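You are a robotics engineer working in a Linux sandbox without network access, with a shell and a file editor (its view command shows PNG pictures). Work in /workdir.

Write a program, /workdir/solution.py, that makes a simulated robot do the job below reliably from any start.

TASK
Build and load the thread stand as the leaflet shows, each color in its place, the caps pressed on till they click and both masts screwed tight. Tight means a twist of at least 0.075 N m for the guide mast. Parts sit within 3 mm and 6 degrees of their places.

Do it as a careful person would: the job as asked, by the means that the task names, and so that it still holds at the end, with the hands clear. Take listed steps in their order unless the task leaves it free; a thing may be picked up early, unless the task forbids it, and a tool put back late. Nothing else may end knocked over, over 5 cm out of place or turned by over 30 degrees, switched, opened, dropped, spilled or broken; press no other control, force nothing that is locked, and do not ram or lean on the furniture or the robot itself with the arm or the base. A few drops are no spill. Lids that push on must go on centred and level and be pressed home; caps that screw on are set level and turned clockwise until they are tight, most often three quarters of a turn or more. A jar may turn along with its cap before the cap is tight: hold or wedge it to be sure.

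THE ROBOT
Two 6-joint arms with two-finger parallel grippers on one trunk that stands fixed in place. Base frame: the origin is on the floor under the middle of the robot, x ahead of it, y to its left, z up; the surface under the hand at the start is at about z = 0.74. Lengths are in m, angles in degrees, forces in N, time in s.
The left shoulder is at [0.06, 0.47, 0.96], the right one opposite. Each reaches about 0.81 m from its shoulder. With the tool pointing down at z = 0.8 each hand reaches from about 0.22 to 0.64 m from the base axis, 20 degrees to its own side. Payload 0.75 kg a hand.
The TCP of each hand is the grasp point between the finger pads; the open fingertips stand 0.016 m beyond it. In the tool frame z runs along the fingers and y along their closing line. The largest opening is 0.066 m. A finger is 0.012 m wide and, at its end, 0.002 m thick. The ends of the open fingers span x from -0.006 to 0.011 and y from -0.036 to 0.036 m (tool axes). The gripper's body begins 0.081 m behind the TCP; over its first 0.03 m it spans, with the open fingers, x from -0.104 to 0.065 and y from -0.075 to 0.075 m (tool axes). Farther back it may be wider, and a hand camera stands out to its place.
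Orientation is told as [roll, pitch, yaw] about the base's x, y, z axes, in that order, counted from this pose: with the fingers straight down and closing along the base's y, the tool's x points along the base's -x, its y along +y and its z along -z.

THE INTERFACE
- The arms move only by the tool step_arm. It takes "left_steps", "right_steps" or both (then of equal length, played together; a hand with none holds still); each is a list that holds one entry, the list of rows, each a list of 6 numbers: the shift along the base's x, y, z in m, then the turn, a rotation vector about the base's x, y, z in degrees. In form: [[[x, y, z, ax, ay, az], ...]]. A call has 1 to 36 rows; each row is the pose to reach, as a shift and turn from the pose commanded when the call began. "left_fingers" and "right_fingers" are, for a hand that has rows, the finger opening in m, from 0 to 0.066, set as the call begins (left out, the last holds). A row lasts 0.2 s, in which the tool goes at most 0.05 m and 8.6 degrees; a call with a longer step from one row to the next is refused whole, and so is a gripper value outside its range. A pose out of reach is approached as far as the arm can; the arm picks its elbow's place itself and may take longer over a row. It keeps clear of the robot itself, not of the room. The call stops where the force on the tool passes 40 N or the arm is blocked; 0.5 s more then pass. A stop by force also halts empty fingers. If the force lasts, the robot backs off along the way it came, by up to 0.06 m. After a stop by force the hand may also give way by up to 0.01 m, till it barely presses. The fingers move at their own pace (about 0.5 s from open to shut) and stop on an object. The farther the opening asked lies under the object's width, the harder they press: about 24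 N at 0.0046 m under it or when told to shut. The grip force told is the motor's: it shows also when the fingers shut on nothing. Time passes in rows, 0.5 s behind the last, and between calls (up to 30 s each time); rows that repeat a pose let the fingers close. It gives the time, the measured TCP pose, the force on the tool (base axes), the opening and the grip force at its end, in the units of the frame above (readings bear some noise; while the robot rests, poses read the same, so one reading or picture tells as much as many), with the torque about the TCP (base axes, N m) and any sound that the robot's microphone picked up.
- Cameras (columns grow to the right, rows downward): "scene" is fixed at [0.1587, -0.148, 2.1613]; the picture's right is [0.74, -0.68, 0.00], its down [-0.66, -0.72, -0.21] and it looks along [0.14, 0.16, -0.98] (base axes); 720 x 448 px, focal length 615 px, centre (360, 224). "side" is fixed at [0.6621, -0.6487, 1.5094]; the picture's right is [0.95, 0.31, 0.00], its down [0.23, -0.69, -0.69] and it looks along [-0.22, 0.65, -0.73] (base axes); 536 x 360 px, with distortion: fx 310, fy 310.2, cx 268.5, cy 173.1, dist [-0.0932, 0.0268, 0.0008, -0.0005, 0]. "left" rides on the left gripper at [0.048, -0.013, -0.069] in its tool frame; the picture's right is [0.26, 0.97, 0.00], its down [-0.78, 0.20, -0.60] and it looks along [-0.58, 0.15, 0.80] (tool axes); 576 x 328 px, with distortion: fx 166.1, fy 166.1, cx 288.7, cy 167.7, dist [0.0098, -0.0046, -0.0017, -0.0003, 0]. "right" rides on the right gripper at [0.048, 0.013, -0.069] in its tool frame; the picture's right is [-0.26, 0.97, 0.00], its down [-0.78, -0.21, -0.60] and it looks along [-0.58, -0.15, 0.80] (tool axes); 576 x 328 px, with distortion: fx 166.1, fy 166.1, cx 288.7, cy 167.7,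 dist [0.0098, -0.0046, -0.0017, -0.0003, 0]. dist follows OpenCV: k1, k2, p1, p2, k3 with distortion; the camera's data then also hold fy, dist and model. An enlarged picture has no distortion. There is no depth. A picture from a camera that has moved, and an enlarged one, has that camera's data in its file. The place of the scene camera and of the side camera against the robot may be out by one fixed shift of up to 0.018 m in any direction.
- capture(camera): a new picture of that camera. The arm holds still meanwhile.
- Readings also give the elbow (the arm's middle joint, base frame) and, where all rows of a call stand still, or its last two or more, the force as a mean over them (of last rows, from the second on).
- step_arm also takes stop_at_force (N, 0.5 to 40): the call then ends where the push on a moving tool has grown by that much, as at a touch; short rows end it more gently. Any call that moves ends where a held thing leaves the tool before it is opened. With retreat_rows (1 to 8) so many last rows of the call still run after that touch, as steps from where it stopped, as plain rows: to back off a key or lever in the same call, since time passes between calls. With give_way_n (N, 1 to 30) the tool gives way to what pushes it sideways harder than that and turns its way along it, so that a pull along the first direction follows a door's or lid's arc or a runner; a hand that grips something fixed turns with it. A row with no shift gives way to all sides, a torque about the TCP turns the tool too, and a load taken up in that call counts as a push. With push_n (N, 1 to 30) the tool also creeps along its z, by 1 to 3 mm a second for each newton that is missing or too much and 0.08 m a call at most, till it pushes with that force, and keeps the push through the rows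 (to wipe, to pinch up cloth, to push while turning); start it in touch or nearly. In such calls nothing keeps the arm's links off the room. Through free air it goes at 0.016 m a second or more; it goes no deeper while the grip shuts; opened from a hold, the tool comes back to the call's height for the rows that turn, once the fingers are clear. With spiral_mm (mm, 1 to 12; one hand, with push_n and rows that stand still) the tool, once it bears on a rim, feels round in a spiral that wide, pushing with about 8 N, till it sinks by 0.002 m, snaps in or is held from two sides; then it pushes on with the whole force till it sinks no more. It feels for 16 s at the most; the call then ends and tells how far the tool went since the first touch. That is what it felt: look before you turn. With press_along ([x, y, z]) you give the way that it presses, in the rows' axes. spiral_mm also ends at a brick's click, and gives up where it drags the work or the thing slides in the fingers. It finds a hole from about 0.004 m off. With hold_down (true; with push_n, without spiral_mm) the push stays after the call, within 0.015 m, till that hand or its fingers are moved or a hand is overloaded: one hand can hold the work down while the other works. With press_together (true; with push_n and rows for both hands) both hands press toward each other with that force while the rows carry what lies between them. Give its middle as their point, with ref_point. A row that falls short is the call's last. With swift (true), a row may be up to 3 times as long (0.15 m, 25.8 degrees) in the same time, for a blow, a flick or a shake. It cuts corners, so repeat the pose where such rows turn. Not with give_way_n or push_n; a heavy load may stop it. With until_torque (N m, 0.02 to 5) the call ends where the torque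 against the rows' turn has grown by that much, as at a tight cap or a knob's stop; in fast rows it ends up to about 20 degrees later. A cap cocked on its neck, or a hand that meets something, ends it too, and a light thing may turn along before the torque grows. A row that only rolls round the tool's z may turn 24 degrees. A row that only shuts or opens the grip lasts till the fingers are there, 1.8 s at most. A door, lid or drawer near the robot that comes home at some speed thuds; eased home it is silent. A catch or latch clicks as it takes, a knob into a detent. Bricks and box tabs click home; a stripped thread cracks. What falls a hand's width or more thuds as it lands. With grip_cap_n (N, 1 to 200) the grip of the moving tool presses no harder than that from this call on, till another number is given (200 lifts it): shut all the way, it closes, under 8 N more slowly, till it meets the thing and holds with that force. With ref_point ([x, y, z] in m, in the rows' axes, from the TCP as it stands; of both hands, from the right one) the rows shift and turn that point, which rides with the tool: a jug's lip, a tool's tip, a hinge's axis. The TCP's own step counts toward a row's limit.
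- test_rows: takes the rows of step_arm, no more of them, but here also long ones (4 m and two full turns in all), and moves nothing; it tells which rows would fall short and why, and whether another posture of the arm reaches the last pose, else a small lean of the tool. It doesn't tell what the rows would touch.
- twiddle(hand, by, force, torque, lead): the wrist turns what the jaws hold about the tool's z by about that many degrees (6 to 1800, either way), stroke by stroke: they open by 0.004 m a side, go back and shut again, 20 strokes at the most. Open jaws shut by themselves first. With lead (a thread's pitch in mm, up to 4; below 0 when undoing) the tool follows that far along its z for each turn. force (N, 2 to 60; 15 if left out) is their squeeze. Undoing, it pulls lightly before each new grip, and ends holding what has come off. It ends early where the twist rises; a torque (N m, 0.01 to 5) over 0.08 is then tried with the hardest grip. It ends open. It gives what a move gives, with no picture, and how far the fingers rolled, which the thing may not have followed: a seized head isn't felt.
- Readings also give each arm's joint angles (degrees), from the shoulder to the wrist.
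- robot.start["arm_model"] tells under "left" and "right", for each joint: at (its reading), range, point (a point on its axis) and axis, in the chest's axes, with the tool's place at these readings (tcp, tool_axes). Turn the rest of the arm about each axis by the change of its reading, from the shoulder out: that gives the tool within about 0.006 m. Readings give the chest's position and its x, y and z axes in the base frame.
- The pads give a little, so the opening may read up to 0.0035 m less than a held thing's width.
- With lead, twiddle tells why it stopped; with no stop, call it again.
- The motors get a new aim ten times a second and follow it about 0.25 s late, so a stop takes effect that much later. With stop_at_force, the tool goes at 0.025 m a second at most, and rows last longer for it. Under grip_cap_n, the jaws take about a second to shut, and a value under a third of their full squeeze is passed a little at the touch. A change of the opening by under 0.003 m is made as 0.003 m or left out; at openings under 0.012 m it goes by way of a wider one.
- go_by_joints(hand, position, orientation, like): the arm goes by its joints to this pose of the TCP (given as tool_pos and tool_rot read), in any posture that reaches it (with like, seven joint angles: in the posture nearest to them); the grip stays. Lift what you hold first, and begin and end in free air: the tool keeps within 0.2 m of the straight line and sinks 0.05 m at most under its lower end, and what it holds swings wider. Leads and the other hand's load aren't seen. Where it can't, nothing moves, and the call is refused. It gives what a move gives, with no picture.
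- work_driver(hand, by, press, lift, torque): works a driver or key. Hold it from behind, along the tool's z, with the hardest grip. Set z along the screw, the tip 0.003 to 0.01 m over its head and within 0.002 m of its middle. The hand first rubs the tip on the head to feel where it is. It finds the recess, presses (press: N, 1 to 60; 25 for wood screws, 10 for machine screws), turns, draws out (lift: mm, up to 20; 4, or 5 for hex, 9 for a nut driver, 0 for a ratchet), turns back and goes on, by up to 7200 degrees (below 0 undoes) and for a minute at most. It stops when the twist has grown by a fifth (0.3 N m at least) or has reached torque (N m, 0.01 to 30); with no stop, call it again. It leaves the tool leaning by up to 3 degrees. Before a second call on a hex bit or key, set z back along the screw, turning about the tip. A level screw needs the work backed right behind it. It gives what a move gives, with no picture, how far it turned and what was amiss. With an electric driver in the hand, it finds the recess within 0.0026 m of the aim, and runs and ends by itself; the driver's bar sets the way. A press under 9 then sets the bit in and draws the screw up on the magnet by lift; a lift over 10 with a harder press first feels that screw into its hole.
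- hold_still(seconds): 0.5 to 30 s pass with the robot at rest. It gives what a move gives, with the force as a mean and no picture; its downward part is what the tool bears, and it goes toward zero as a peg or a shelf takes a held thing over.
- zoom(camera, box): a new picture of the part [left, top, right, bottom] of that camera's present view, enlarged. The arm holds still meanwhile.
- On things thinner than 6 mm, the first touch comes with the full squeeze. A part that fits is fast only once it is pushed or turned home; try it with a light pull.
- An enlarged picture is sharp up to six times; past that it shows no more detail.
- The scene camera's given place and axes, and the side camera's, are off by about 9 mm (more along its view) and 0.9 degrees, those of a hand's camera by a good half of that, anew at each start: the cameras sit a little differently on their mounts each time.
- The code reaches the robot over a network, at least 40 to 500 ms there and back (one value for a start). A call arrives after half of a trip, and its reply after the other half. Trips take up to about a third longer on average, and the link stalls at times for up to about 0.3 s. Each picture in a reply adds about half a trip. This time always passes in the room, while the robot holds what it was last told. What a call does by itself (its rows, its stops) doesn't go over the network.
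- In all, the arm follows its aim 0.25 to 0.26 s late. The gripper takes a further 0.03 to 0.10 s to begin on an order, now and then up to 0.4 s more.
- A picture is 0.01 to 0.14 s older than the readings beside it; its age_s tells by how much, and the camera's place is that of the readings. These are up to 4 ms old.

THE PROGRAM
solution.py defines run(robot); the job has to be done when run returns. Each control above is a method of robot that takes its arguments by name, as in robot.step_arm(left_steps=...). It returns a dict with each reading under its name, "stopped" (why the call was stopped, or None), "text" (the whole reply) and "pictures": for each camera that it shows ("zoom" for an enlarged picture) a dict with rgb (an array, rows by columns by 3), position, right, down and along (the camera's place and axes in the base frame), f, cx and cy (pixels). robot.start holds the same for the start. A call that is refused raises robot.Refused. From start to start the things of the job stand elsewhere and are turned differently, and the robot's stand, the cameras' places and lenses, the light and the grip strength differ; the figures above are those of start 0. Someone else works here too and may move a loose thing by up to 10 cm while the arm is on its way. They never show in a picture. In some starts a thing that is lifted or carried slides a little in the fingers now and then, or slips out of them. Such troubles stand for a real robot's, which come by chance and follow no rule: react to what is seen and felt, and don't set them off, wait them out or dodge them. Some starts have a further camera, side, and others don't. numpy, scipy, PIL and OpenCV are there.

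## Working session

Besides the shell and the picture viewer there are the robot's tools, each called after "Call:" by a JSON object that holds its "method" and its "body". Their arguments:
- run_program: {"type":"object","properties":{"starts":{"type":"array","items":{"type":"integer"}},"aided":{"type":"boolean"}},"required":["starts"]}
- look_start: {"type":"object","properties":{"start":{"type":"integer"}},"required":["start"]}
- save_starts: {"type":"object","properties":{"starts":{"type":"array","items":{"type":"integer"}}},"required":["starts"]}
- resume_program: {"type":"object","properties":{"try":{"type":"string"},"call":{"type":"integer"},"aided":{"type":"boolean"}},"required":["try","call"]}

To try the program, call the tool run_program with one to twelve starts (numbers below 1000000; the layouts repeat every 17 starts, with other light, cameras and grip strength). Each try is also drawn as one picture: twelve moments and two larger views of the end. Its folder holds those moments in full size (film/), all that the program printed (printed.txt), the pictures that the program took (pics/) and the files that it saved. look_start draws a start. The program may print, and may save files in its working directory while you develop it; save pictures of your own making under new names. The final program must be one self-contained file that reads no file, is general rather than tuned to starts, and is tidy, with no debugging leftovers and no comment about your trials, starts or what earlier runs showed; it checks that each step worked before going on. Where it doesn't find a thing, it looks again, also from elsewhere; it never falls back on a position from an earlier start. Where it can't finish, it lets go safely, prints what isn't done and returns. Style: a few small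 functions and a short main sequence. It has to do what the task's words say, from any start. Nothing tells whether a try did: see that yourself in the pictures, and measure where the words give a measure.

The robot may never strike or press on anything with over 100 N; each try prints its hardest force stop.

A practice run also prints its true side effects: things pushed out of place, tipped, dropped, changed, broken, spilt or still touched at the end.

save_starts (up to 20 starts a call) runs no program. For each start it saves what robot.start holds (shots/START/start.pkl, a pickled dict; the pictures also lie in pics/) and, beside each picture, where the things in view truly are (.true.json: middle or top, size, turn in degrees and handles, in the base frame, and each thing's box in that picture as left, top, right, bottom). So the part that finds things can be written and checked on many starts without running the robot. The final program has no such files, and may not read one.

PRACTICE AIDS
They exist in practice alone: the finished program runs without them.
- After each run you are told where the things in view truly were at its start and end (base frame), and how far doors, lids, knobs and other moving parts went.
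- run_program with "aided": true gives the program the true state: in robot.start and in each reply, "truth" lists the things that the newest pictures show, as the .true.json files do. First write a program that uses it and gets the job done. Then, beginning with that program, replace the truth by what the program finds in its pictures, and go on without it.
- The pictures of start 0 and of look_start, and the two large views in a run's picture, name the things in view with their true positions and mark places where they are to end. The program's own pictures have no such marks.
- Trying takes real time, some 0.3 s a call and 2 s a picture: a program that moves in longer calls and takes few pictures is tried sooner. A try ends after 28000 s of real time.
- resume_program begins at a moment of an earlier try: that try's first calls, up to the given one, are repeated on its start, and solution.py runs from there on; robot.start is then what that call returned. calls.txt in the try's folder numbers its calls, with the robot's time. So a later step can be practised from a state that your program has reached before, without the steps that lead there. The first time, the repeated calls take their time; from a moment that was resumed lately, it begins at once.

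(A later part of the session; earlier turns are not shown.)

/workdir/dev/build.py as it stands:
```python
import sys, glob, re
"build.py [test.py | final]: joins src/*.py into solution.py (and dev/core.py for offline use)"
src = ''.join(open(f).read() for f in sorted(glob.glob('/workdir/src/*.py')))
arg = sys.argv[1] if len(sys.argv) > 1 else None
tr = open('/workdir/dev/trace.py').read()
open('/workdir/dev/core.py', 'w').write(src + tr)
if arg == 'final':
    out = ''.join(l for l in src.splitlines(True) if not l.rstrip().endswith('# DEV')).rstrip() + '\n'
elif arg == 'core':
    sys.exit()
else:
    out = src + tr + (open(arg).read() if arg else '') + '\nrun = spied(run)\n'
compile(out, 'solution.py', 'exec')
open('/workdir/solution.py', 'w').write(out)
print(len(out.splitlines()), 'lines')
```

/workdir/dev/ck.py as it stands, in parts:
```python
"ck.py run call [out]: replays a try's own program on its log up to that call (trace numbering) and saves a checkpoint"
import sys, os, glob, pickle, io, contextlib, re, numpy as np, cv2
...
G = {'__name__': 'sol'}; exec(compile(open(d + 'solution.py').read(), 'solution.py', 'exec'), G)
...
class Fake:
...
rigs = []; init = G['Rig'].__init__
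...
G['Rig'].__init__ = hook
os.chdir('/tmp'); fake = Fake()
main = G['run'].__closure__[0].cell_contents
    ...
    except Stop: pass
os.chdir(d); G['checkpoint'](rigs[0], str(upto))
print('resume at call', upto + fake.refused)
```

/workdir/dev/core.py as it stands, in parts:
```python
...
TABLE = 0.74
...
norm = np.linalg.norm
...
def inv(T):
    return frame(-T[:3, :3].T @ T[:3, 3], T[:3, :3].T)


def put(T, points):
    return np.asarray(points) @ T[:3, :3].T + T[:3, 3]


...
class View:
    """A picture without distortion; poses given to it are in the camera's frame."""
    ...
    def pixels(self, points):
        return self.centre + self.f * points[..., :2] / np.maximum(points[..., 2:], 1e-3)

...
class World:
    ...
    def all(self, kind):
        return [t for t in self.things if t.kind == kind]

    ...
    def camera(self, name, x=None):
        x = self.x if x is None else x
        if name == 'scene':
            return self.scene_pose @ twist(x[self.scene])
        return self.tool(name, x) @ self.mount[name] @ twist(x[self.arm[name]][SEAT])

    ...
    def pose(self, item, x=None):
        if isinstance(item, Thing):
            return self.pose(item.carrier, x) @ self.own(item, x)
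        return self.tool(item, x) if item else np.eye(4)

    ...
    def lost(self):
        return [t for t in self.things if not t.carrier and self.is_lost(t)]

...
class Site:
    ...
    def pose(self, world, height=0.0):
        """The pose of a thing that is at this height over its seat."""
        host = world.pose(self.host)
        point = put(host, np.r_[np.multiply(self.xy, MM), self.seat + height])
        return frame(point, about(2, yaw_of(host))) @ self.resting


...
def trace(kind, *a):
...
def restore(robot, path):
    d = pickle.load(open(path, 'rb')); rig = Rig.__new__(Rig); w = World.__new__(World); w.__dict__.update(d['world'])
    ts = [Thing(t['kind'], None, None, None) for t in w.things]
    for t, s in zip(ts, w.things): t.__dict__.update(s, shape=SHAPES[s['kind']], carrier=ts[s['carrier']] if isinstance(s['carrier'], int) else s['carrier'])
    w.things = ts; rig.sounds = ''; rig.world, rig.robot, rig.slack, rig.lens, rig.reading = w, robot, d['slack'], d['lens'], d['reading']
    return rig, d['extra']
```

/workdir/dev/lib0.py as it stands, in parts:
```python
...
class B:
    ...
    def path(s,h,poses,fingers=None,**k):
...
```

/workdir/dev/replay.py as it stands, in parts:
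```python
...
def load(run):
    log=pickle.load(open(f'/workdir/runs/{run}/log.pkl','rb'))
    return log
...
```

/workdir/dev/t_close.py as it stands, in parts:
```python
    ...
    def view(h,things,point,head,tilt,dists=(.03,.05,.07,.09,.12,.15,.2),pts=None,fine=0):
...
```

Call:
{"method": "run_program", "body": {"starts": [140,141,142,143]}}

```text
start 140: the program ran to its end; ended at 1633 s after 849 calls; force stops 0; side effects: none; picture: runs/041_start140/film.png
truly, at the start (base frame, m): thread stand base middle [0.475, -0.008, 0.759], turned 89.0 degrees; cone pin middle [0.503, -0.23, 0.791], turned -95.0 degrees; cone seat middle [0.324, -0.126, 0.756], turned 158.0 degrees; thread cone middle [0.35, 0.433, 0.775], turned -129.0 degrees; cone pin middle [0.499, -0.28, 0.791], turned -95.0 degrees; cone seat middle [0.56, 0.476, 0.756], turned -155.0 degrees; thread cone middle [0.515, 0.275, 0.775], turned -5.0 degrees; cone pin middle [0.495, -0.33, 0.791], turned -95.0 degrees; cone seat middle [0.302, 0.202, 0.756], turned -23.0 degrees; thread cone middle [0.385, 0.291, 0.775], turned -9.0 degrees; spool pin middle [0.451, -0.251, 0.784], turned -95.0 degrees; thread reel middle [0.581, 0.391, 0.765], turned -177.0 degrees; spool pin middle [0.447, -0.301, 0.784], turned -95.0 degrees; thread reel middle [0.584, 0.18, 0.765], turned -104.0 degrees; wound bobbin middle [0.675, -0.215, 0.746], turned 77.0 degrees; thread guide middle [0.617, -0.019, 0.756], turned -80.0 degrees
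truly, at the end (base frame, m): thread stand base middle [0.47, -0.008, 0.759], turned 89.0 degrees; cone pin middle [0.437, 0.062, 0.793], turned -37.0 degrees; cone seat middle [0.435, -0.078, 0.778], turned 152.0 degrees; thread cone middle [0.435, -0.079, 0.801], turned 147.0 degrees; cone pin middle [0.436, -0.008, 0.793], turned -43.0 degrees; cone seat middle [0.437, 0.062, 0.778], turned 153.0 degrees; thread cone middle [0.436, -0.008, 0.801], turned -53.0 degrees; cone pin middle [0.434, -0.078, 0.793], turned -48.0 degrees; cone seat middle [0.436, -0.008, 0.778], turned 29.0 degrees; thread cone middle [0.437, 0.062, 0.801], turned -38.0 degrees; spool pin middle [0.506, 0.061, 0.786], turned -16.0 degrees; thread reel middle [0.503, -0.079, 0.787], turned 135.0 degrees; spool pin middle [0.503, -0.08, 0.786], turned -109.0 degrees; thread reel middle [0.506, 0.061, 0.787], turned -94.0 degrees; wound bobbin middle [0.505, -0.009, 0.768], turned 130.0 degrees; thread guide middle [0.436, -0.008, 0.927], turned -91.0 degrees
Trying again, as the red cone is not where it was.
Trying again, as the guide does not sit in its place.

start 141: the program ran to its end; ended at 1752 s after 872 calls; force stops 0; side effects: none; picture: runs/041_start141/film.png
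truly, at the start (base frame, m): thread stand base middle [0.47, -0.112, 0.759], turned -90.0 degrees; cone pin middle [0.49, -0.344, 0.791], turned -92.0 degrees; cone seat middle [0.389, 0.142, 0.756], turned -122.0 degrees; thread cone middle [0.651, 0.109, 0.775], turned 107.0 degrees; cone pin middle [0.489, -0.394, 0.791], turned -92.0 degrees; cone seat middle [0.351, 0.22, 0.756], turned 94.0 degrees; thread cone middle [0.499, 0.18, 0.775], turned 117.0 degrees; cone pin middle [0.487, -0.444, 0.791], turned -92.0 degrees; cone seat middle [0.565, 0.304, 0.756], turned 52.0 degrees; thread cone middle [0.467, 0.095, 0.775], turned 151.0 degrees; spool pin middle [0.44, -0.367, 0.784], turned -92.0 degrees; thread reel middle [0.312, 0.357, 0.765], turned 6.0 degrees; spool pin middle [0.438, -0.417, 0.784], turned -92.0 degrees; thread reel middle [0.615, 0.206, 0.765], turned 52.0 degrees; wound bobbin middle [0.686, -0.35, 0.746], turned 55.0 degrees; thread guide middle [0.616, -0.084, 0.756], turned -105.0 degrees
truly, at the end (base frame, m): thread stand base middle [0.464, -0.116, 0.759], turned -92.0 degrees; cone pin middle [0.501, -0.047, 0.793], turned -35.0 degrees; cone seat middle [0.498, -0.187, 0.778], turned 180.0 degrees; thread cone middle [0.501, -0.047, 0.801], turned 99.0 degrees; cone pin middle [0.499, -0.117, 0.793], turned -47.0 degrees; cone seat middle [0.5, -0.117, 0.778], turned 167.0 degrees; thread cone middle [0.5, -0.117, 0.801], turned 105.0 degrees; cone pin middle [0.497, -0.187, 0.793], turned -59.0 degrees; cone seat middle [0.502, -0.047, 0.778], turned 66.0 degrees; thread cone middle [0.498, -0.186, 0.801], turned 161.0 degrees; spool pin middle [0.431, -0.045, 0.786], turned -76.0 degrees; thread reel middle [0.431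, -0.045, 0.787], turned 23.0 degrees; spool pin middle [0.427, -0.185, 0.786], turned -76.0 degrees; thread reel middle [0.428, -0.185, 0.787], turned 10.0 degrees; wound bobbin middle [0.43, -0.115, 0.768], turned 36.0 degrees; thread guide middle [0.499, -0.117, 0.927], turned -92.0 degrees

start 142: the program ran to its end; ended at 1642 s after 848 calls; force stops 0; side effects: none; picture: runs/041_start142/film.png
truly, at the start (base frame, m): thread stand base middle [0.471, -0.091, 0.759], turned -87.0 degrees; cone pin middle [0.443, -0.293, 0.791], turned -73.0 degrees; cone seat middle [0.333, 0.167, 0.756], turned -47.0 degrees; thread cone middle [0.715, 0.135, 0.775], turned -92.0 degrees; cone pin middle [0.458, -0.341, 0.791], turned -73.0 degrees; cone seat middle [0.314, 0.026, 0.756], turned -49.0 degrees; thread cone middle [0.565, 0.257, 0.775], turned -136.0 degrees; cone pin middle [0.472, -0.389, 0.791], turned -73.0 degrees; cone seat middle [0.489, 0.392, 0.756], turned 170.0 degrees; thread cone middle [0.352, 0.333, 0.775], turned -111.0 degrees; spool pin middle [0.403, -0.331, 0.784], turned -73.0 degrees; thread reel middle [0.634, 0.131, 0.765], turned -159.0 degrees; spool pin middle [0.417, -0.379, 0.784], turned -73.0 degrees; thread reel middle [0.357, -0.175, 0.765], turned -83.0 degrees; wound bobbin middle [0.296, -0.139, 0.746], turned -19.0 degrees; thread guide middle [0.604, -0.09, 0.756], turned -91.0 degrees
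truly, at the end (base frame, m): thread stand base middle [0.468, -0.092, 0.759], turned -87.0 degrees; cone pin middle [0.5, -0.02, 0.793], turned -7.0 degrees; cone seat middle [0.503, -0.09, 0.778], turned -128.0 degrees; thread cone middle [0.5, -0.02, 0.801], turned -140.0 degrees; cone pin middle [0.503, -0.09, 0.793], turned -33.0 degrees; cone seat middle [0.507, -0.159, 0.778], turned -88.0 degrees; thread cone middle [0.503, -0.09, 0.801], turned 156.0 degrees; cone pin middle [0.506, -0.16, 0.793], turned -45.0 degrees; cone seat middle [0.499, -0.02, 0.778], turned 162.0 degrees; thread cone middle [0.508, -0.16, 0.801], turned -150.0 degrees; spool pin middle [0.429, -0.024, 0.786], turned -5.0 degrees; thread reel middle [0.429, -0.024, 0.787], turned -167.0 degrees; spool pin middle [0.436, -0.164, 0.786], turned -71.0 degrees; thread reel middle [0.436, -0.164, 0.787], turned -75.0 degrees; wound bobbin middle [0.433, -0.094, 0.768], turned -82.0 degrees; thread guide middle [0.503, -0.09, 0.927], turned -87.0 degrees
Trying again, as the bobbin is not where it was.

start 143: the program ran to its end; ended at 1658 s after 828 calls; force stops 0; side effects: none; picture: runs/041_start143/film.png
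truly, at the start (base frame, m): thread stand base middle [0.47, 0.038, 0.759], turned -96.0 degrees; cone pin middle [0.535, -0.167, 0.791], turned -83.0 degrees; cone seat middle [0.619, 0.351, 0.756], turned 0.0 degrees; thread cone middle [0.314, 0.063, 0.775], turned -85.0 degrees; cone pin middle [0.541, -0.217, 0.791], turned -83.0 degrees; cone seat middle [0.385, 0.331, 0.756], turned -37.0 degrees; thread cone middle [0.338, 0.203, 0.775], turned -59.0 degrees; cone pin middle [0.547, -0.267, 0.791], turned -83.0 degrees; cone seat middle [0.352, 0.477, 0.756], turned 51.0 degrees; thread cone middle [0.527, 0.265, 0.775], turned 176.0 degrees; spool pin middle [0.488, -0.198, 0.784], turned -83.0 degrees; thread reel middle [0.709, 0.215, 0.765], turned 89.0 degrees; spool pin middle [0.495, -0.248, 0.784], turned -83.0 degrees; thread reel middle [0.624, 0.242, 0.765], turned 55.0 degrees; wound bobbin middle [0.453, -0.425, 0.746], turned 140.0 degrees; thread guide middle [0.641, -0.033, 0.756], turned -100.0 degrees
truly, at the end (base frame, m): thread stand base middle [0.47, 0.038, 0.759], turned -95.0 degrees; cone pin middle [0.511, 0.104, 0.793], turned 9.0 degrees; cone seat middle [0.505, 0.035, 0.778], turned 5.0 degrees; thread cone middle [0.512, 0.105, 0.801], turned -74.0 degrees; cone pin middle [0.505, 0.035, 0.793], turned -42.0 degrees; cone seat middle [0.497, -0.034, 0.778], turned -51.0 degrees; thread cone middle [0.504, 0.036, 0.801], turned -34.0 degrees; cone pin middle [0.498, -0.035, 0.793], turned -50.0 degrees; cone seat middle [0.512, 0.105, 0.778], turned 59.0 degrees; thread cone middle [0.497, -0.034, 0.801], turned 86.0 degrees; spool pin middle [0.442, 0.111, 0.786], turned -50.0 degrees; thread reel middle [0.442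, 0.111, 0.787], turned 118.0 degrees; spool pin middle [0.429, -0.029, 0.786], turned -53.0 degrees; thread reel middle [0.429, -0.028, 0.787], turned 24.0 degrees; wound bobbin middle [0.435, 0.041, 0.768], turned 135.0 degrees; thread guide middle [0.504, 0.034, 0.927], turned -95.0 degrees
Trying again, as the yellow cone is not where it was.
```

```bash
cd /workdir; cp solution.py /tmp/final_041.py; cp solution.py dev/final_041.py; for s in 102 104 106 113 116 132; do echo == $s; grep -n "DROP\|Trying\|Giving" runs/040_start$s/printed.txt | head -20; done; cat dev/trace.py | head -120
```

```text
== 102
1:DROP yellow cone at [692.7 258.9 830.6] call 248
2:Trying again, as it was dropped.
3:DROP spool pin at [449.6 -52.1 847.5] call 367
4:Trying again, as it was dropped.
5:Trying again, as no hand can bring the spool pin to its place.
6:Trying again, as no hand can bring the spool pin to its place.
7:Trying again, as no hand can bring the spool pin to its place.
8:Trying again, as no hand can bring the spool pin to its place.
9:Trying again, as no hand can bring the spool pin to its place.
10:Giving up, as no hand can bring the spool pin to its place. Not in place: guide, cap, cap, green reel, pink re
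== 104
1:DROP cone pin at [516.7 -82.8 867.7] call 82
2:Trying again, as it was dropped.
3:Trying again, as no hand can bring the cone pin to its place.
4:Trying again, as no hand can bring the cone pin to its place.
5:Trying again, as no hand can bring the cone pin to its place.
6:Trying again, as no hand can bring the cone pin to its place.
7:Trying again, as no hand can bring the cone pin to its place.
8:Giving up, as no hand can bring the cone pin to its place. Not in place: guide, cap, cap, red cone, blue cone,
== 106
1:DROP cone pin at [507.3 -92.5 851.4] call 56
2:Trying again, as it was dropped.
3:DROP spool pin at [510.6 -177.5 872.0] call 308
4:Trying again, as it was dropped.
5:Trying again, as no hand can bring the spool pin to its place.
6:Trying again, as no hand can bring the spool pin to its place.
7:Trying again, as no hand can bring the spool pin to its place.
8:Trying again, as no hand can bring the spool pin to its place.
9:Trying again, as no hand can bring the spool pin to its place.
10:Giving up, as no hand can bring the spool pin to its place. Not in place: guide, cap, cap, pink reel, green re
== 113
1:DROP seat at [351.8 309.5 846.8] call 187
2:Trying again, as it was dropped.
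3:DROP spool pin at [425.6 -163.3 855.5] call 344
4:Trying again, as it was dropped.
5:Trying again, as no hand can bring the spool pin to its place.
6:Trying again, as no hand can bring the spool pin to its place.
7:Trying again, as no hand can bring the spool pin to its place.
8:Trying again, as no hand can bring the spool pin to its place.
9:Trying again, as no hand can bring the spool pin to its place.
10:Giving up, as no hand can bring the spool pin to its place. Not in place: guide, cap, cap, green reel, pink re
== 116
1:DROP cone pin at [564.3 -266.8 852.8] call 56
2:Trying again, as it was dropped.
3:DROP spool pin at [492.0 -175.4 908.1] call 378
4:Trying again, as it was dropped.
5:Trying again, as no hand can bring the spool pin to its place.
6:Trying again, as no hand can bring the spool pin to its place.
7:Trying again, as no hand can bring the spool pin to its place.
8:Trying again, as no hand can bring the spool pin to its place.
9:Trying again, as no hand can bring the spool pin to its place.
10:Giving up, as no hand can bring the spool pin to its place. Not in place: guide, cap, cap, green reel, pink re
== 132
1:DROP cone pin at [503.3 -291.5 861.1] call 107
2:Trying again, as it was dropped.
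3:Trying again, as no hand can bring the cone pin to its place.
4:Trying again, as no hand can bring the cone pin to its place.
5:Trying again, as the cone pin does not sit in its place.
6:Trying again, as no hand can bring the cone pin to its place.
7:Trying again, as no hand can bring the cone pin to its place.
8:Giving up, as no hand can bring the cone pin to its place. Not in place: guide, cap, cap, blue cone, red cone,

# ---- dev only
import pickle, time, os, sys, traceback
np.set_printoptions(linewidth=220, suppress=True, precision=2)
TR = dict(n=0, calls=0, t0=time.time(), log=[], verbose=1, pics=0)
def fmt(x): return '[' + ' '.join('%.1f' % v for v in x) + ']'
def trace(kind, *a):
    if kind == 'see':
        view, shape, C, x, hiders, share, surprise, item, moved = a
        TR['n'] += 1
        name = getattr(item, 'kind', 'finger').replace(' ', '_')
        uv0 = view.outline(shape, C, hiders, 9)[1]; uv = view.outline(shape, C @ twist(x), hiders, 6)[1]
        print('   see %d #%d %s %s n%d sh %.2f sur %.1f d%s r%s%s' % (TR['n'], TR['calls'], view.camera[0], name, len(uv), share, surprise, fmt(x[:3] / MM), fmt(x[3:] / DEG), ' MOVED %.0f' % moved if moved > 4 else ''))
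        if TR.get('draw', 1):
            im = view.rgb.copy()
            for u, col in ((uv0, (255, 0, 0)), (uv, (0, 255, 0))):
                for p in u: cv2.circle(im, tuple(int(c) for c in p * 16), 11, col, -1, cv2.LINE_AA, 4)
            cv2.putText(im, '%d %s %s %.2f' % (TR['n'], view.camera, name, share), (4, 16), 0, .55, (0, 255, 255), 1, cv2.LINE_AA)
            cv2.imwrite(TR.get('dir', '') + 'see_%04d.jpg' % TR['n'], im[..., ::-1], [cv2.IMWRITE_JPEG_QUALITY, 88])
    elif kind == 'rethink':
        thing, move, f0, f1 = a; x = untwist(move @ twist(f1.x)); TR['rethink'] = (x, f0, f1)
        if f1.merit > 1.02 * f0.merit: print('   rethink %s d%s r%s sh %.2f -> %.2f merit x%.2f' % (thing, fmt(x[:3] / MM), fmt(x[3:] / DEG), f0.share, f1.share, f1.merit / max(f0.merit, 1e-3)))
    elif kind == 'drive':
        hand, slack, err, r = a
        if TR['verbose'] > 1 or r['stopped']:
            print('   drive #%d %s t%.0f slack %s err %s F %s w %.1f %s' % (TR['calls'], hand[0], r['clock'], np.round(slack / DEG, 2), np.round(err / DEG, 2), fmt(r[hand + '_ft_force']), r[hand + '_width'] / MM, r['stopped'] or ''))
    elif kind == 'settle':
        if TR['verbose'] > 1: print('   settle', a[0][0], np.round(a[1], 2), np.round(a[2], 2))
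    else:
        print('#%d' % TR['calls'], kind, *a)
class Spy:
    "records every call; pictures are kept as png bytes"
    def __init__(s, robot):
        s.robot, s.start, s.Refused = robot, robot.start, robot.Refused
        TR['log'].append(('start', {}, s.pack(robot.start)))
    def pack(s, r):
        r = dict(r)
        r['pictures'] = {k: {**p, 'rgb': cv2.imencode('.jpg', p['rgb'], [cv2.IMWRITE_JPEG_QUALITY, 97, cv2.IMWRITE_JPEG_SAMPLING_FACTOR, cv2.IMWRITE_JPEG_SAMPLING_FACTOR_444])[1]} for k, p in r.get('pictures', {}).items()}
        return r
    def __getattr__(s, name):
        def f(**k):
            if time.time() - TR['t0'] > 6500: raise TimeoutError('dev limit')
            r = getattr(s.robot, name)(**k); TR['calls'] += 1
            TR['log'].append((name, k, s.pack(r)))
            extra = [l for l in r.get('text', '').splitlines() if not l.startswith(('clock', 'left', 'right', 'chest')) and name != 'zoom']
            if extra: print('#%d TEXT' % TR['calls'], extra)
            if 'truth' in r: TR['truth'] = r['truth']
            return r
        return f
def unpack(r):
    r = dict(r); r['pictures'] = {k: {**p, 'rgb': cv2.imdecode(p['rgb'], 1)} for k, p in r['pictures'].items()}; return r
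def spied(main):
    def run(robot):
        out = sys.stdout; sys.stdout = open('trace.txt', 'w', buffering=1)
        try: main(Spy(robot))
        except Exception as e: traceback.print_exc(file=sys.stdout); out.write('EXC %r\n' % e)
        finally:
            sys.stdout = out
            for l in open('trace.txt'):
                if l[0] not in ' #T' or l.startswith('Trying'): print(l[:110].rstrip())
            pickle.dump(TR['log'], open('log.pkl', 'wb')); print('real time %.0f s, cpu %.0f s, calls %d' % (time.time() - TR['t0'], time.process_time(), TR['calls']))
    return run
def checkpoint(rig, name, **extra):
    w = rig.world; ix = lambda c: w.things.index(c) if isinstance(c, Thing) else c
    things = [dict(t.__dict__, shape=None, home=None, carrier=ix(t.carrier)) for t in w.things]
    pickle.dump(dict(world={**w.__dict__, 'things': things}, slack=rig.slack, lens=rig.lens, reading={k: v for k, v in rig.reading.items() if k != 'pictures'}, extra=extra), open('ck_%s.pkl' % name, 'wb'))
    print('CK', name, 'call', TR['calls'])
def restore(robot, path):
    d = pickle.load(open(path, 'rb')); rig = Rig.__new__(Rig); w = World.__new__(World); w.__dict__.update(d['world'])
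    ts = [Thing(t['kind'], None, None, None) for t in w.things]
    for t, s in zip(ts, w.things): t.__dict__.update(s, shape=SHAPES[s['kind']], carrier=ts[s['carrier']] if isinstance(s['carrier'], int) else s['carrier'])
    w.things = ts; rig.sounds = ''; rig.world, rig.robot, rig.slack, rig.lens, rig.reading = w, robot, d['slack'], d['lens'], d['reading']
    return rig, d['extra']
```

View /workdir/runs/041_start140/film.png

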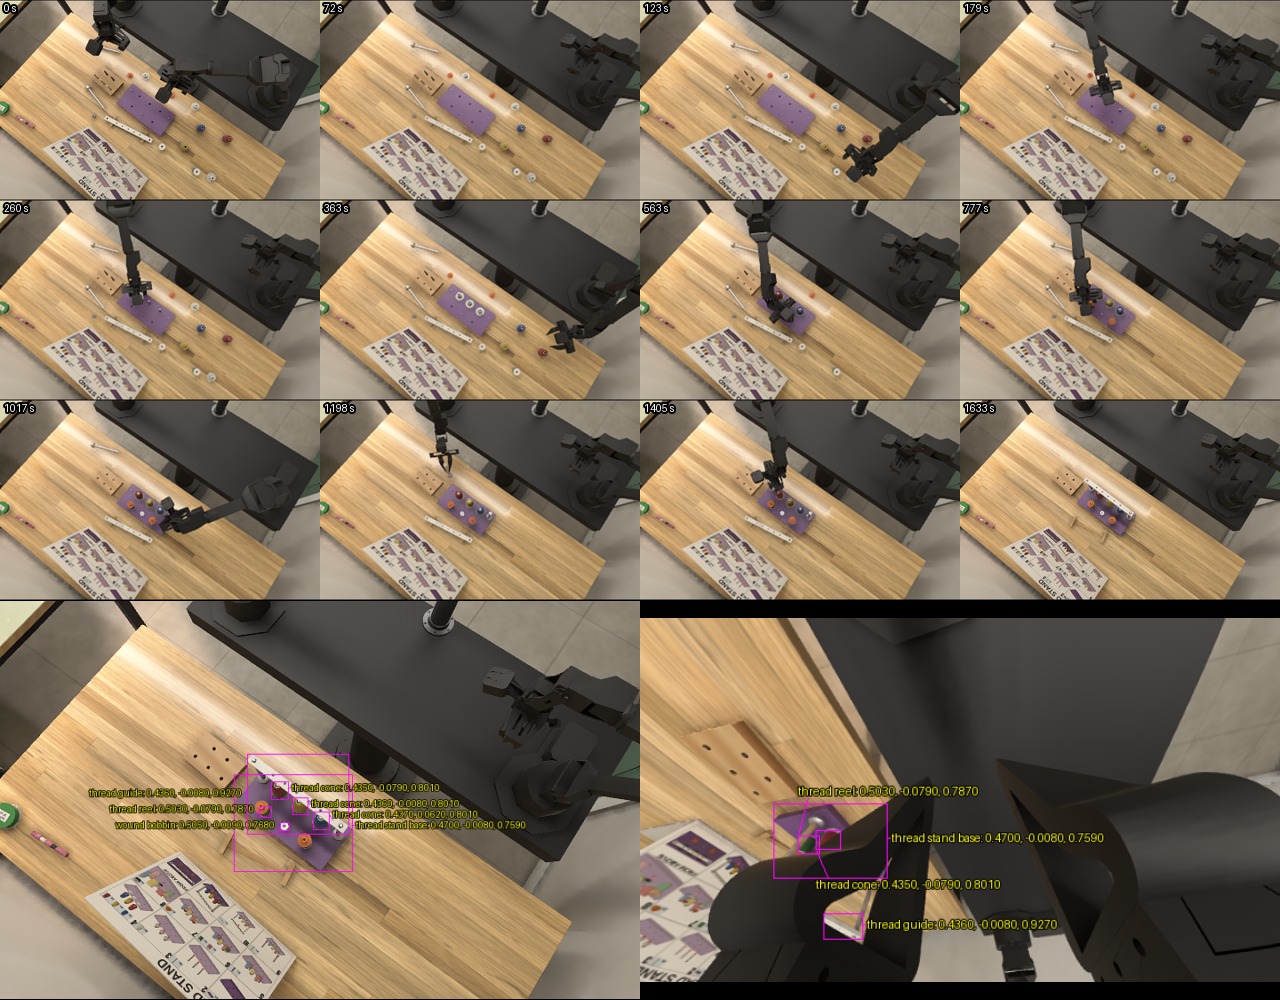

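```bash
cd /workdir; ls runs/040_start*/ck_[0-9]*.pkl 2>/dev/null; cat > dev/groups.py <<'E'
"lists the scene mosaics of runs, with the drop before each"
import sys, pickle, re
for run in sys.argv[1:]:
    log = pickle.load(open(f'/workdir/runs/{run}/log.pkl', 'rb'))
    sc = [n == 'zoom' and a['camera'] == 'scene' for n, a, r in log]
    gs = [i for i in range(1, len(log) - 8) if all(sc[i:i + 9]) and (i + 9 >= len(log) or not sc[i + 9])]
    drops = [(int(m[2]), m[1]) for m in re.finditer(r'DROP (.*) at .* call (\d+)', open(f'/workdir/runs/{run}/trace.txt').read())]
    print(run, gs, drops)
E
python dev/groups.py $(cd runs; ls -d 040_*)
```

```text
040_start102 [3, 255, 378, 406, 422, 438, 454, 470] [(248, 'yellow cone'), (367, 'spool pin')]
040_start103 [3, 186, 238, 252, 266, 280, 294, 308, 486] [(178, 'seat'), (231, 'blue cone'), (478, 'cap')]
040_start104 [3, 88, 105, 122, 139, 156, 173] [(82, 'cone pin')]
040_start105 [3, 189, 275, 424, 604] [(269, 'yellow cone'), (415, 'pink reel'), (591, 'mast')]
040_start106 [3, 62, 316, 361, 376, 391, 406, 421] [(56, 'cone pin'), (308, 'spool pin')]
040_start108 [3, 174, 246, 353, 466] [(240, 'blue cone'), (342, 'spool pin'), (460, 'green reel')]
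040_start113 [3, 195, 355, 410, 425, 440, 455, 470] [(187, 'seat'), (344, 'spool pin')]
040_start115 [3, 141, 243, 268, 373, 478, 583, 688, 1018, 1230] [(135, 'seat'), (1010, 'bobbin'), (1224, 'mast')]
040_start116 [3, 62, 389, 497, 511, 525, 539, 553] [(56, 'cone pin'), (378, 'spool pin')]
040_start118 [3, 259, 504] [(251, 'yellow cone'), (370, 'spool pin'), (493, 'cap')]
040_start132 [3, 113, 127, 141, 181, 199, 213, 229] [(107, 'cone pin')]
040_start135 [3, 134, 412, 439, 571] [(128, 'seat'), (433, 'pink reel'), (563, 'bobbin')]
```

```bash
cd /workdir; mkdir -p sw; python - <<'E'
s = open('dev/ck.py').read()
s = s.replace('"ck.py run call [out]: replays a try\'s own program on its log up to that call (trace numbering) and saves a checkpoint"', '"cks.py run call: replays and saves world and view before each sweep"')
s = s.replace("os.chdir('/tmp'); fake = Fake()", '''sweep0 = G['sweep']
def sweep(world, view):
    cwd = os.getcwd(); os.chdir('/workdir/sw')
    G['checkpoint'](rigs[0], '%s_%04d' % (run, G['TR']['calls']), camera=view.camera, rgb=cv2.imencode('.png', view.rgb)[1], f=view.f, centre=view.centre)
    os.chdir(cwd); return sweep0(world, view)
G['sweep'] = sweep
os.chdir('/tmp'); fake = Fake()''')
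s = s[:s.index("os.chdir(d)")]
open('dev/cks.py', 'w').write(s)
E
(for a in "102 390" "104 100" "106 330" "113 370" "116 402" "132 125"; do set -- $a; OMP_NUM_THREADS=1 python dev/cks.py 040_start$1 $2; done) > /tmp/a.log 2>&1 &
(for a in "108 480" "105 616" "103 500" "118 516" "135 583" "115 280"; do set -- $a; OMP_NUM_THREADS=1 python dev/cks.py 040_start$1 $2; done) > /tmp/b.log 2>&1 &
sleep 570; ls sw; cat /tmp/a.log /tmp/b.log
```

```text
ck_040_start102_0011.pkl
ck_040_start102_0263.pkl
ck_040_start102_0386.pkl
ck_040_start104_0011.pkl
ck_040_start104_0096.pkl
ck_040_start105_0011.pkl
ck_040_start105_0197.pkl
ck_040_start105_0283.pkl
ck_040_start105_0432.pkl
ck_040_start106_0011.pkl
ck_040_start106_0070.pkl
ck_040_start106_0324.pkl
ck_040_start108_0011.pkl
ck_040_start108_0182.pkl
ck_040_start108_0254.pkl
ck_040_start108_0361.pkl
ck_040_start108_0474.pkl
ck_040_start113_0011.pkl
```

```bash
cd /workdir; ls sw; cat /tmp/a.log /tmp/b.log; ps aux | grep cks.py | head
```

```text
ck_040_start102_0011.pkl
ck_040_start102_0263.pkl
ck_040_start102_0386.pkl
ck_040_start103_0011.pkl
ck_040_start103_0194.pkl
ck_040_start103_0246.pkl
ck_040_start103_0260.pkl
ck_040_start103_0274.pkl
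ck_040_start103_0288.pkl
ck_040_start103_0302.pkl
ck_040_start103_0316.pkl
ck_040_start103_0494.pkl
ck_040_start104_0011.pkl
ck_040_start104_0096.pkl
ck_040_start105_0011.pkl
ck_040_start105_0197.pkl
ck_040_start105_0283.pkl
ck_040_start105_0432.pkl
ck_040_start105_0612.pkl
ck_040_start106_0011.pkl
ck_040_start106_0070.pkl
ck_040_start106_0324.pkl
ck_040_start108_0011.pkl
ck_040_start108_0182.pkl
ck_040_start108_0254.pkl
ck_040_start108_0361.pkl
ck_040_start108_0474.pkl
ck_040_start113_0011.pkl
ck_040_start113_0203.pkl
ck_040_start113_0363.pkl
ck_040_start116_0011.pkl
ck_040_start116_0070.pkl
ck_040_start116_0397.pkl
ck_040_start118_0011.pkl
ck_040_start118_0267.pkl
ck_040_start118_0512.pkl
ck_040_start132_0011.pkl
ck_040_start132_0121.pkl
ck_040_start135_0011.pkl
ck_040_start135_0142.pkl
agent    13959  0.0  0.0   4320  2644 ?        S    21:50   0:00 grep cks.py
```

```bash
cd /workdir; python dev/build.py core; cat > dev/sw.py <<'E'
import sys, glob; sys.path.insert(0, '/workdir/dev')
from core import *
import core
def get(run, call):
    rig, e = restore(None, f'/workdir/sw/ck_{run}_{call:04d}.pkl')
    return rig, View(e['camera'], cv2.imdecode(e['rgb'], 1), e['f'], e['centre'])
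PINS = [('040_start102', 386), ('040_start104', 96), ('040_start106', 70), ('040_start106', 324), ('040_start108', 361), ('040_start113', 363), ('040_start116', 70), ('040_start116', 397), ('040_start132', 121)]
E
cat > /tmp/d1.py <<'E'
import sys; sys.path.insert(0, '/workdir/dev')
from sw import *
tiles = []
for run, call in PINS:
    rig, v = get(run, call); _, v0 = get(run, 11); w = rig.world
    t = w.lost()[-1] if w.lost()[-1].kind != 'leaflet' else w.lost()[0]
    t = [t for t in w.lost() if 'pin' in t.kind][0]
    c = v.pixels(put(inv(w.camera('scene')), np.r_[t.pose[:2, 3], TABLE])).astype(int)
    sl = np.s_[max(c[1] - 150, 0):max(c[1] - 150, 0) + 300, c[0] - 200:c[0] + 200]
    d = norm(cv2.GaussianBlur(v.lab - v0.lab, (0, 0), 1), axis=2)
    print(run, call, np.percentile(d, [50, 90]))
    tiles.append(np.hstack([v.rgb[sl][..., ::-1], cv2.cvtColor(np.uint8(np.clip(d[sl] * 12, 0, 255)), cv2.COLOR_GRAY2BGR)]))
tiles.append(0 * tiles[0])
cv2.imwrite('/tmp/d1.png', np.vstack([np.hstack(tiles[i:i + 2]) for i in range(0, 10, 2)]))
E
python /tmp/d1.py
```

```text
040_start102 386 [0.7 4.9]
040_start104 96 [0.71 1.97]
040_start106 70 [0.45 4.29]
040_start106 324 [0.52 6.12]
040_start108 361 [0.39 1.16]
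040_start113 363 [0.71 1.61]
040_start116 70 [0.48 8.89]
040_start116 397 [ 0.53 10.7 ]
040_start132 121 [0.36 2.61]
```

View /tmp/d1.png

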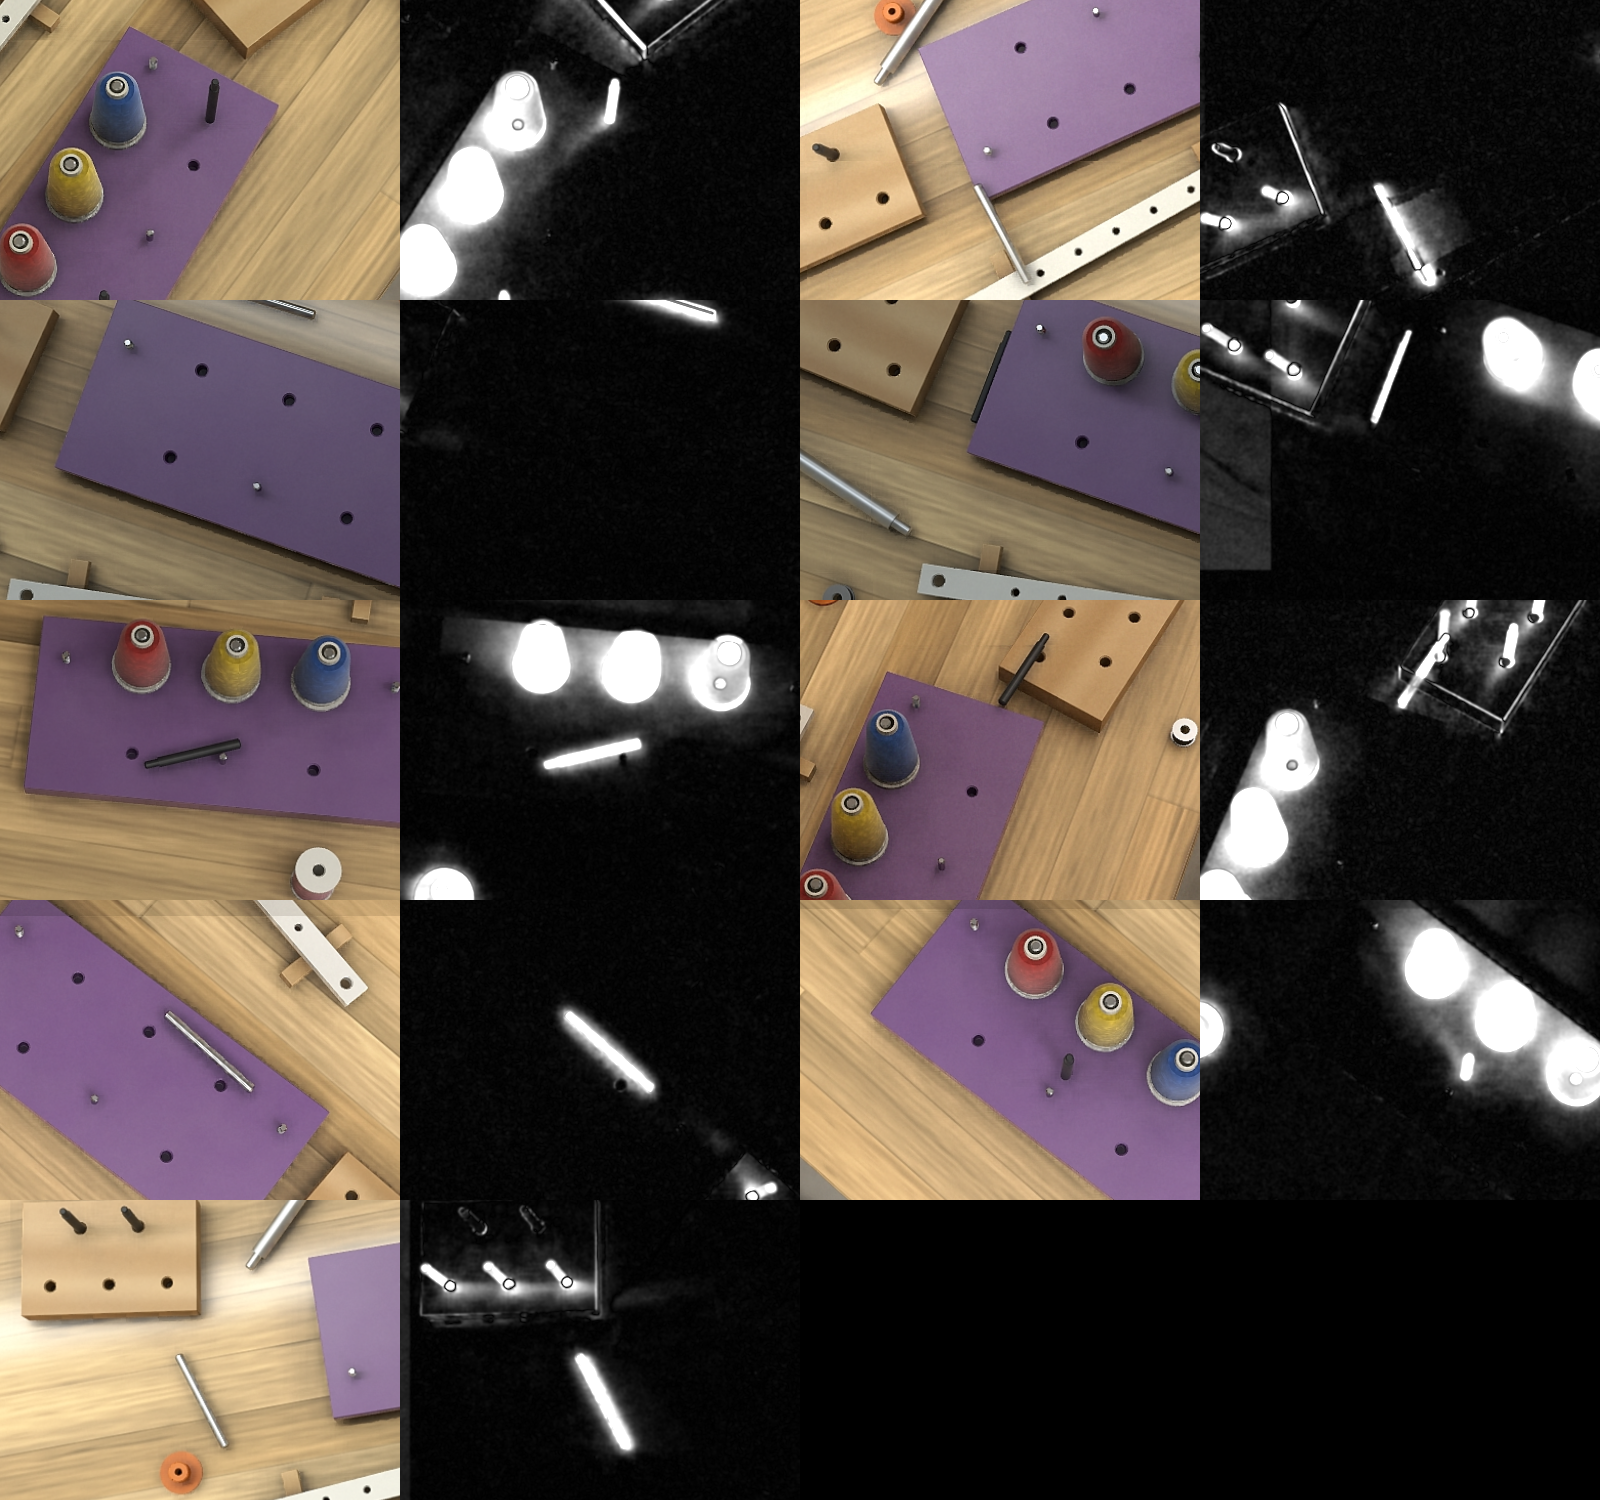

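```bash
cd /workdir; for d in runs/03[3-9]_* runs/040_*; do [ -f $d/trace.txt ] && awk -v d=$d '/== leg/{k=$4" "$5} /^Trying/ && /held up|left|slip/ {print substr(d,6), k, "|", substr($0,17,90)}' $d/trace.txt; done | head -50; cat src/10_geometry.py | sed -n 1,75p
```

```text
033_start45 seat left |  the left wrist could not be turned over.
033_start45 blue cone |  the left wrist could not be turned over.
033_start45 red cone |  the left wrist could not be turned over.
033_start47 seat left |  the left wrist could not be turned over.
033_start50 red cone |  the left wrist could not be turned over.
033_start50 green reel |  the left wrist could not be turned over.
033_start50 mast left |  the left wrist could not be turned over.
033_start51 blue cone |  the left wrist could not be turned over.
033_start51 pink reel |  the left wrist could not be turned over.
033_start55 red cone |  the left wrist could not be turned over.
033_start60 seat left |  the left wrist could not be turned over.
033_start60 seat left |  the left wrist could not be turned over.
033_start60 green reel |  the left wrist could not be turned over.
037_start71 cone pin |  the right hand was stopped: stopped in row 6 (right hand): the held thing left the tool; 
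037_start77 seat left |  the left hand was stopped: stopped in row 1 (left hand): the held thing left the tool; th
037_start77 red cone |  the left hand was stopped: stopped in row 12 (left hand): the held thing left the tool; t
038_start86 blue cone |  the right hand was stopped: stopped in row 6 (right hand): the held thing left the tool; 
039_start101 blue cone |  the right hand was stopped: stopped in row 6 (right hand): the held thing left the tool; 
039_start101 yellow cone |  the right hand was stopped: stopped in row 7 (right hand): the held thing left the tool; 
039_start98 mast right |  the right hand was stopped: stopped in row 3 (right hand): the held thing left the tool; 
040_start115 blue cone |  the right arm was held up (stopped in row 6 (right hand): the held thing left the tool; t
040_start115 blue cone |  the right arm was held up (stopped in row 6 (right hand): the held thing left the tool; t
"""Builds and loads the thread stand.

Edge models of the parts are fitted to enlarged pictures. One Kalman filter turns these fits into the
places of all things and into the errors of the arms and cameras; the arms are steered by that estimate.
"""
import heapq
from collections import namedtuple
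from contextlib import suppress
from functools import cached_property, lru_cache
from itertools import chain, islice, permutations, product, takewhile

import cv2
import numpy as np
from scipy.spatial import ConvexHull
from scipy.spatial.transform import Rotation

MM, DEG = 0.001, np.pi / 180
TABLE = 0.74
UP = np.array([0.0, 0.0, 1.0])
norm = np.linalg.norm


class Failed(Exception):
    """A step didn't work."""


# ---------------------------------------------------------------- frames and solids

def frame(p=(0, 0, 0), R=np.eye(3)):
    T = np.eye(4)
    T[:3, :3], T[:3, 3] = R, p
    return T


def inv(T):
    return frame(-T[:3, :3].T @ T[:3, 3], T[:3, :3].T)


def put(T, points):
    return np.asarray(points) @ T[:3, :3].T + T[:3, 3]


def turn(vector):
    return cv2.Rodrigues(np.asarray(vector, float))[0]


def twist(x):
    return frame(x[:3], turn(x[3:6]))


def untwist(T):
    return np.r_[T[:3, 3], Rotation.from_matrix(T[:3, :3]).as_rotvec()]


def unit(v):
    return v / (norm(v, axis=-1, keepdims=True) + 1e-12)


def raised(T, height):
    return frame([0, 0, height]) @ T


def yaw_of(T):
    return np.arctan2(-T[0, 1], T[1, 1])


def is_standing(T):
    return T[2, 2] > 0.7


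def jacobian(f, x, columns=None, step=1e-5):
    value = f(x)
    J = np.zeros((len(value), len(x)))
    for i in range(len(x)) if columns is None else columns:
        nudged = x.copy()
```

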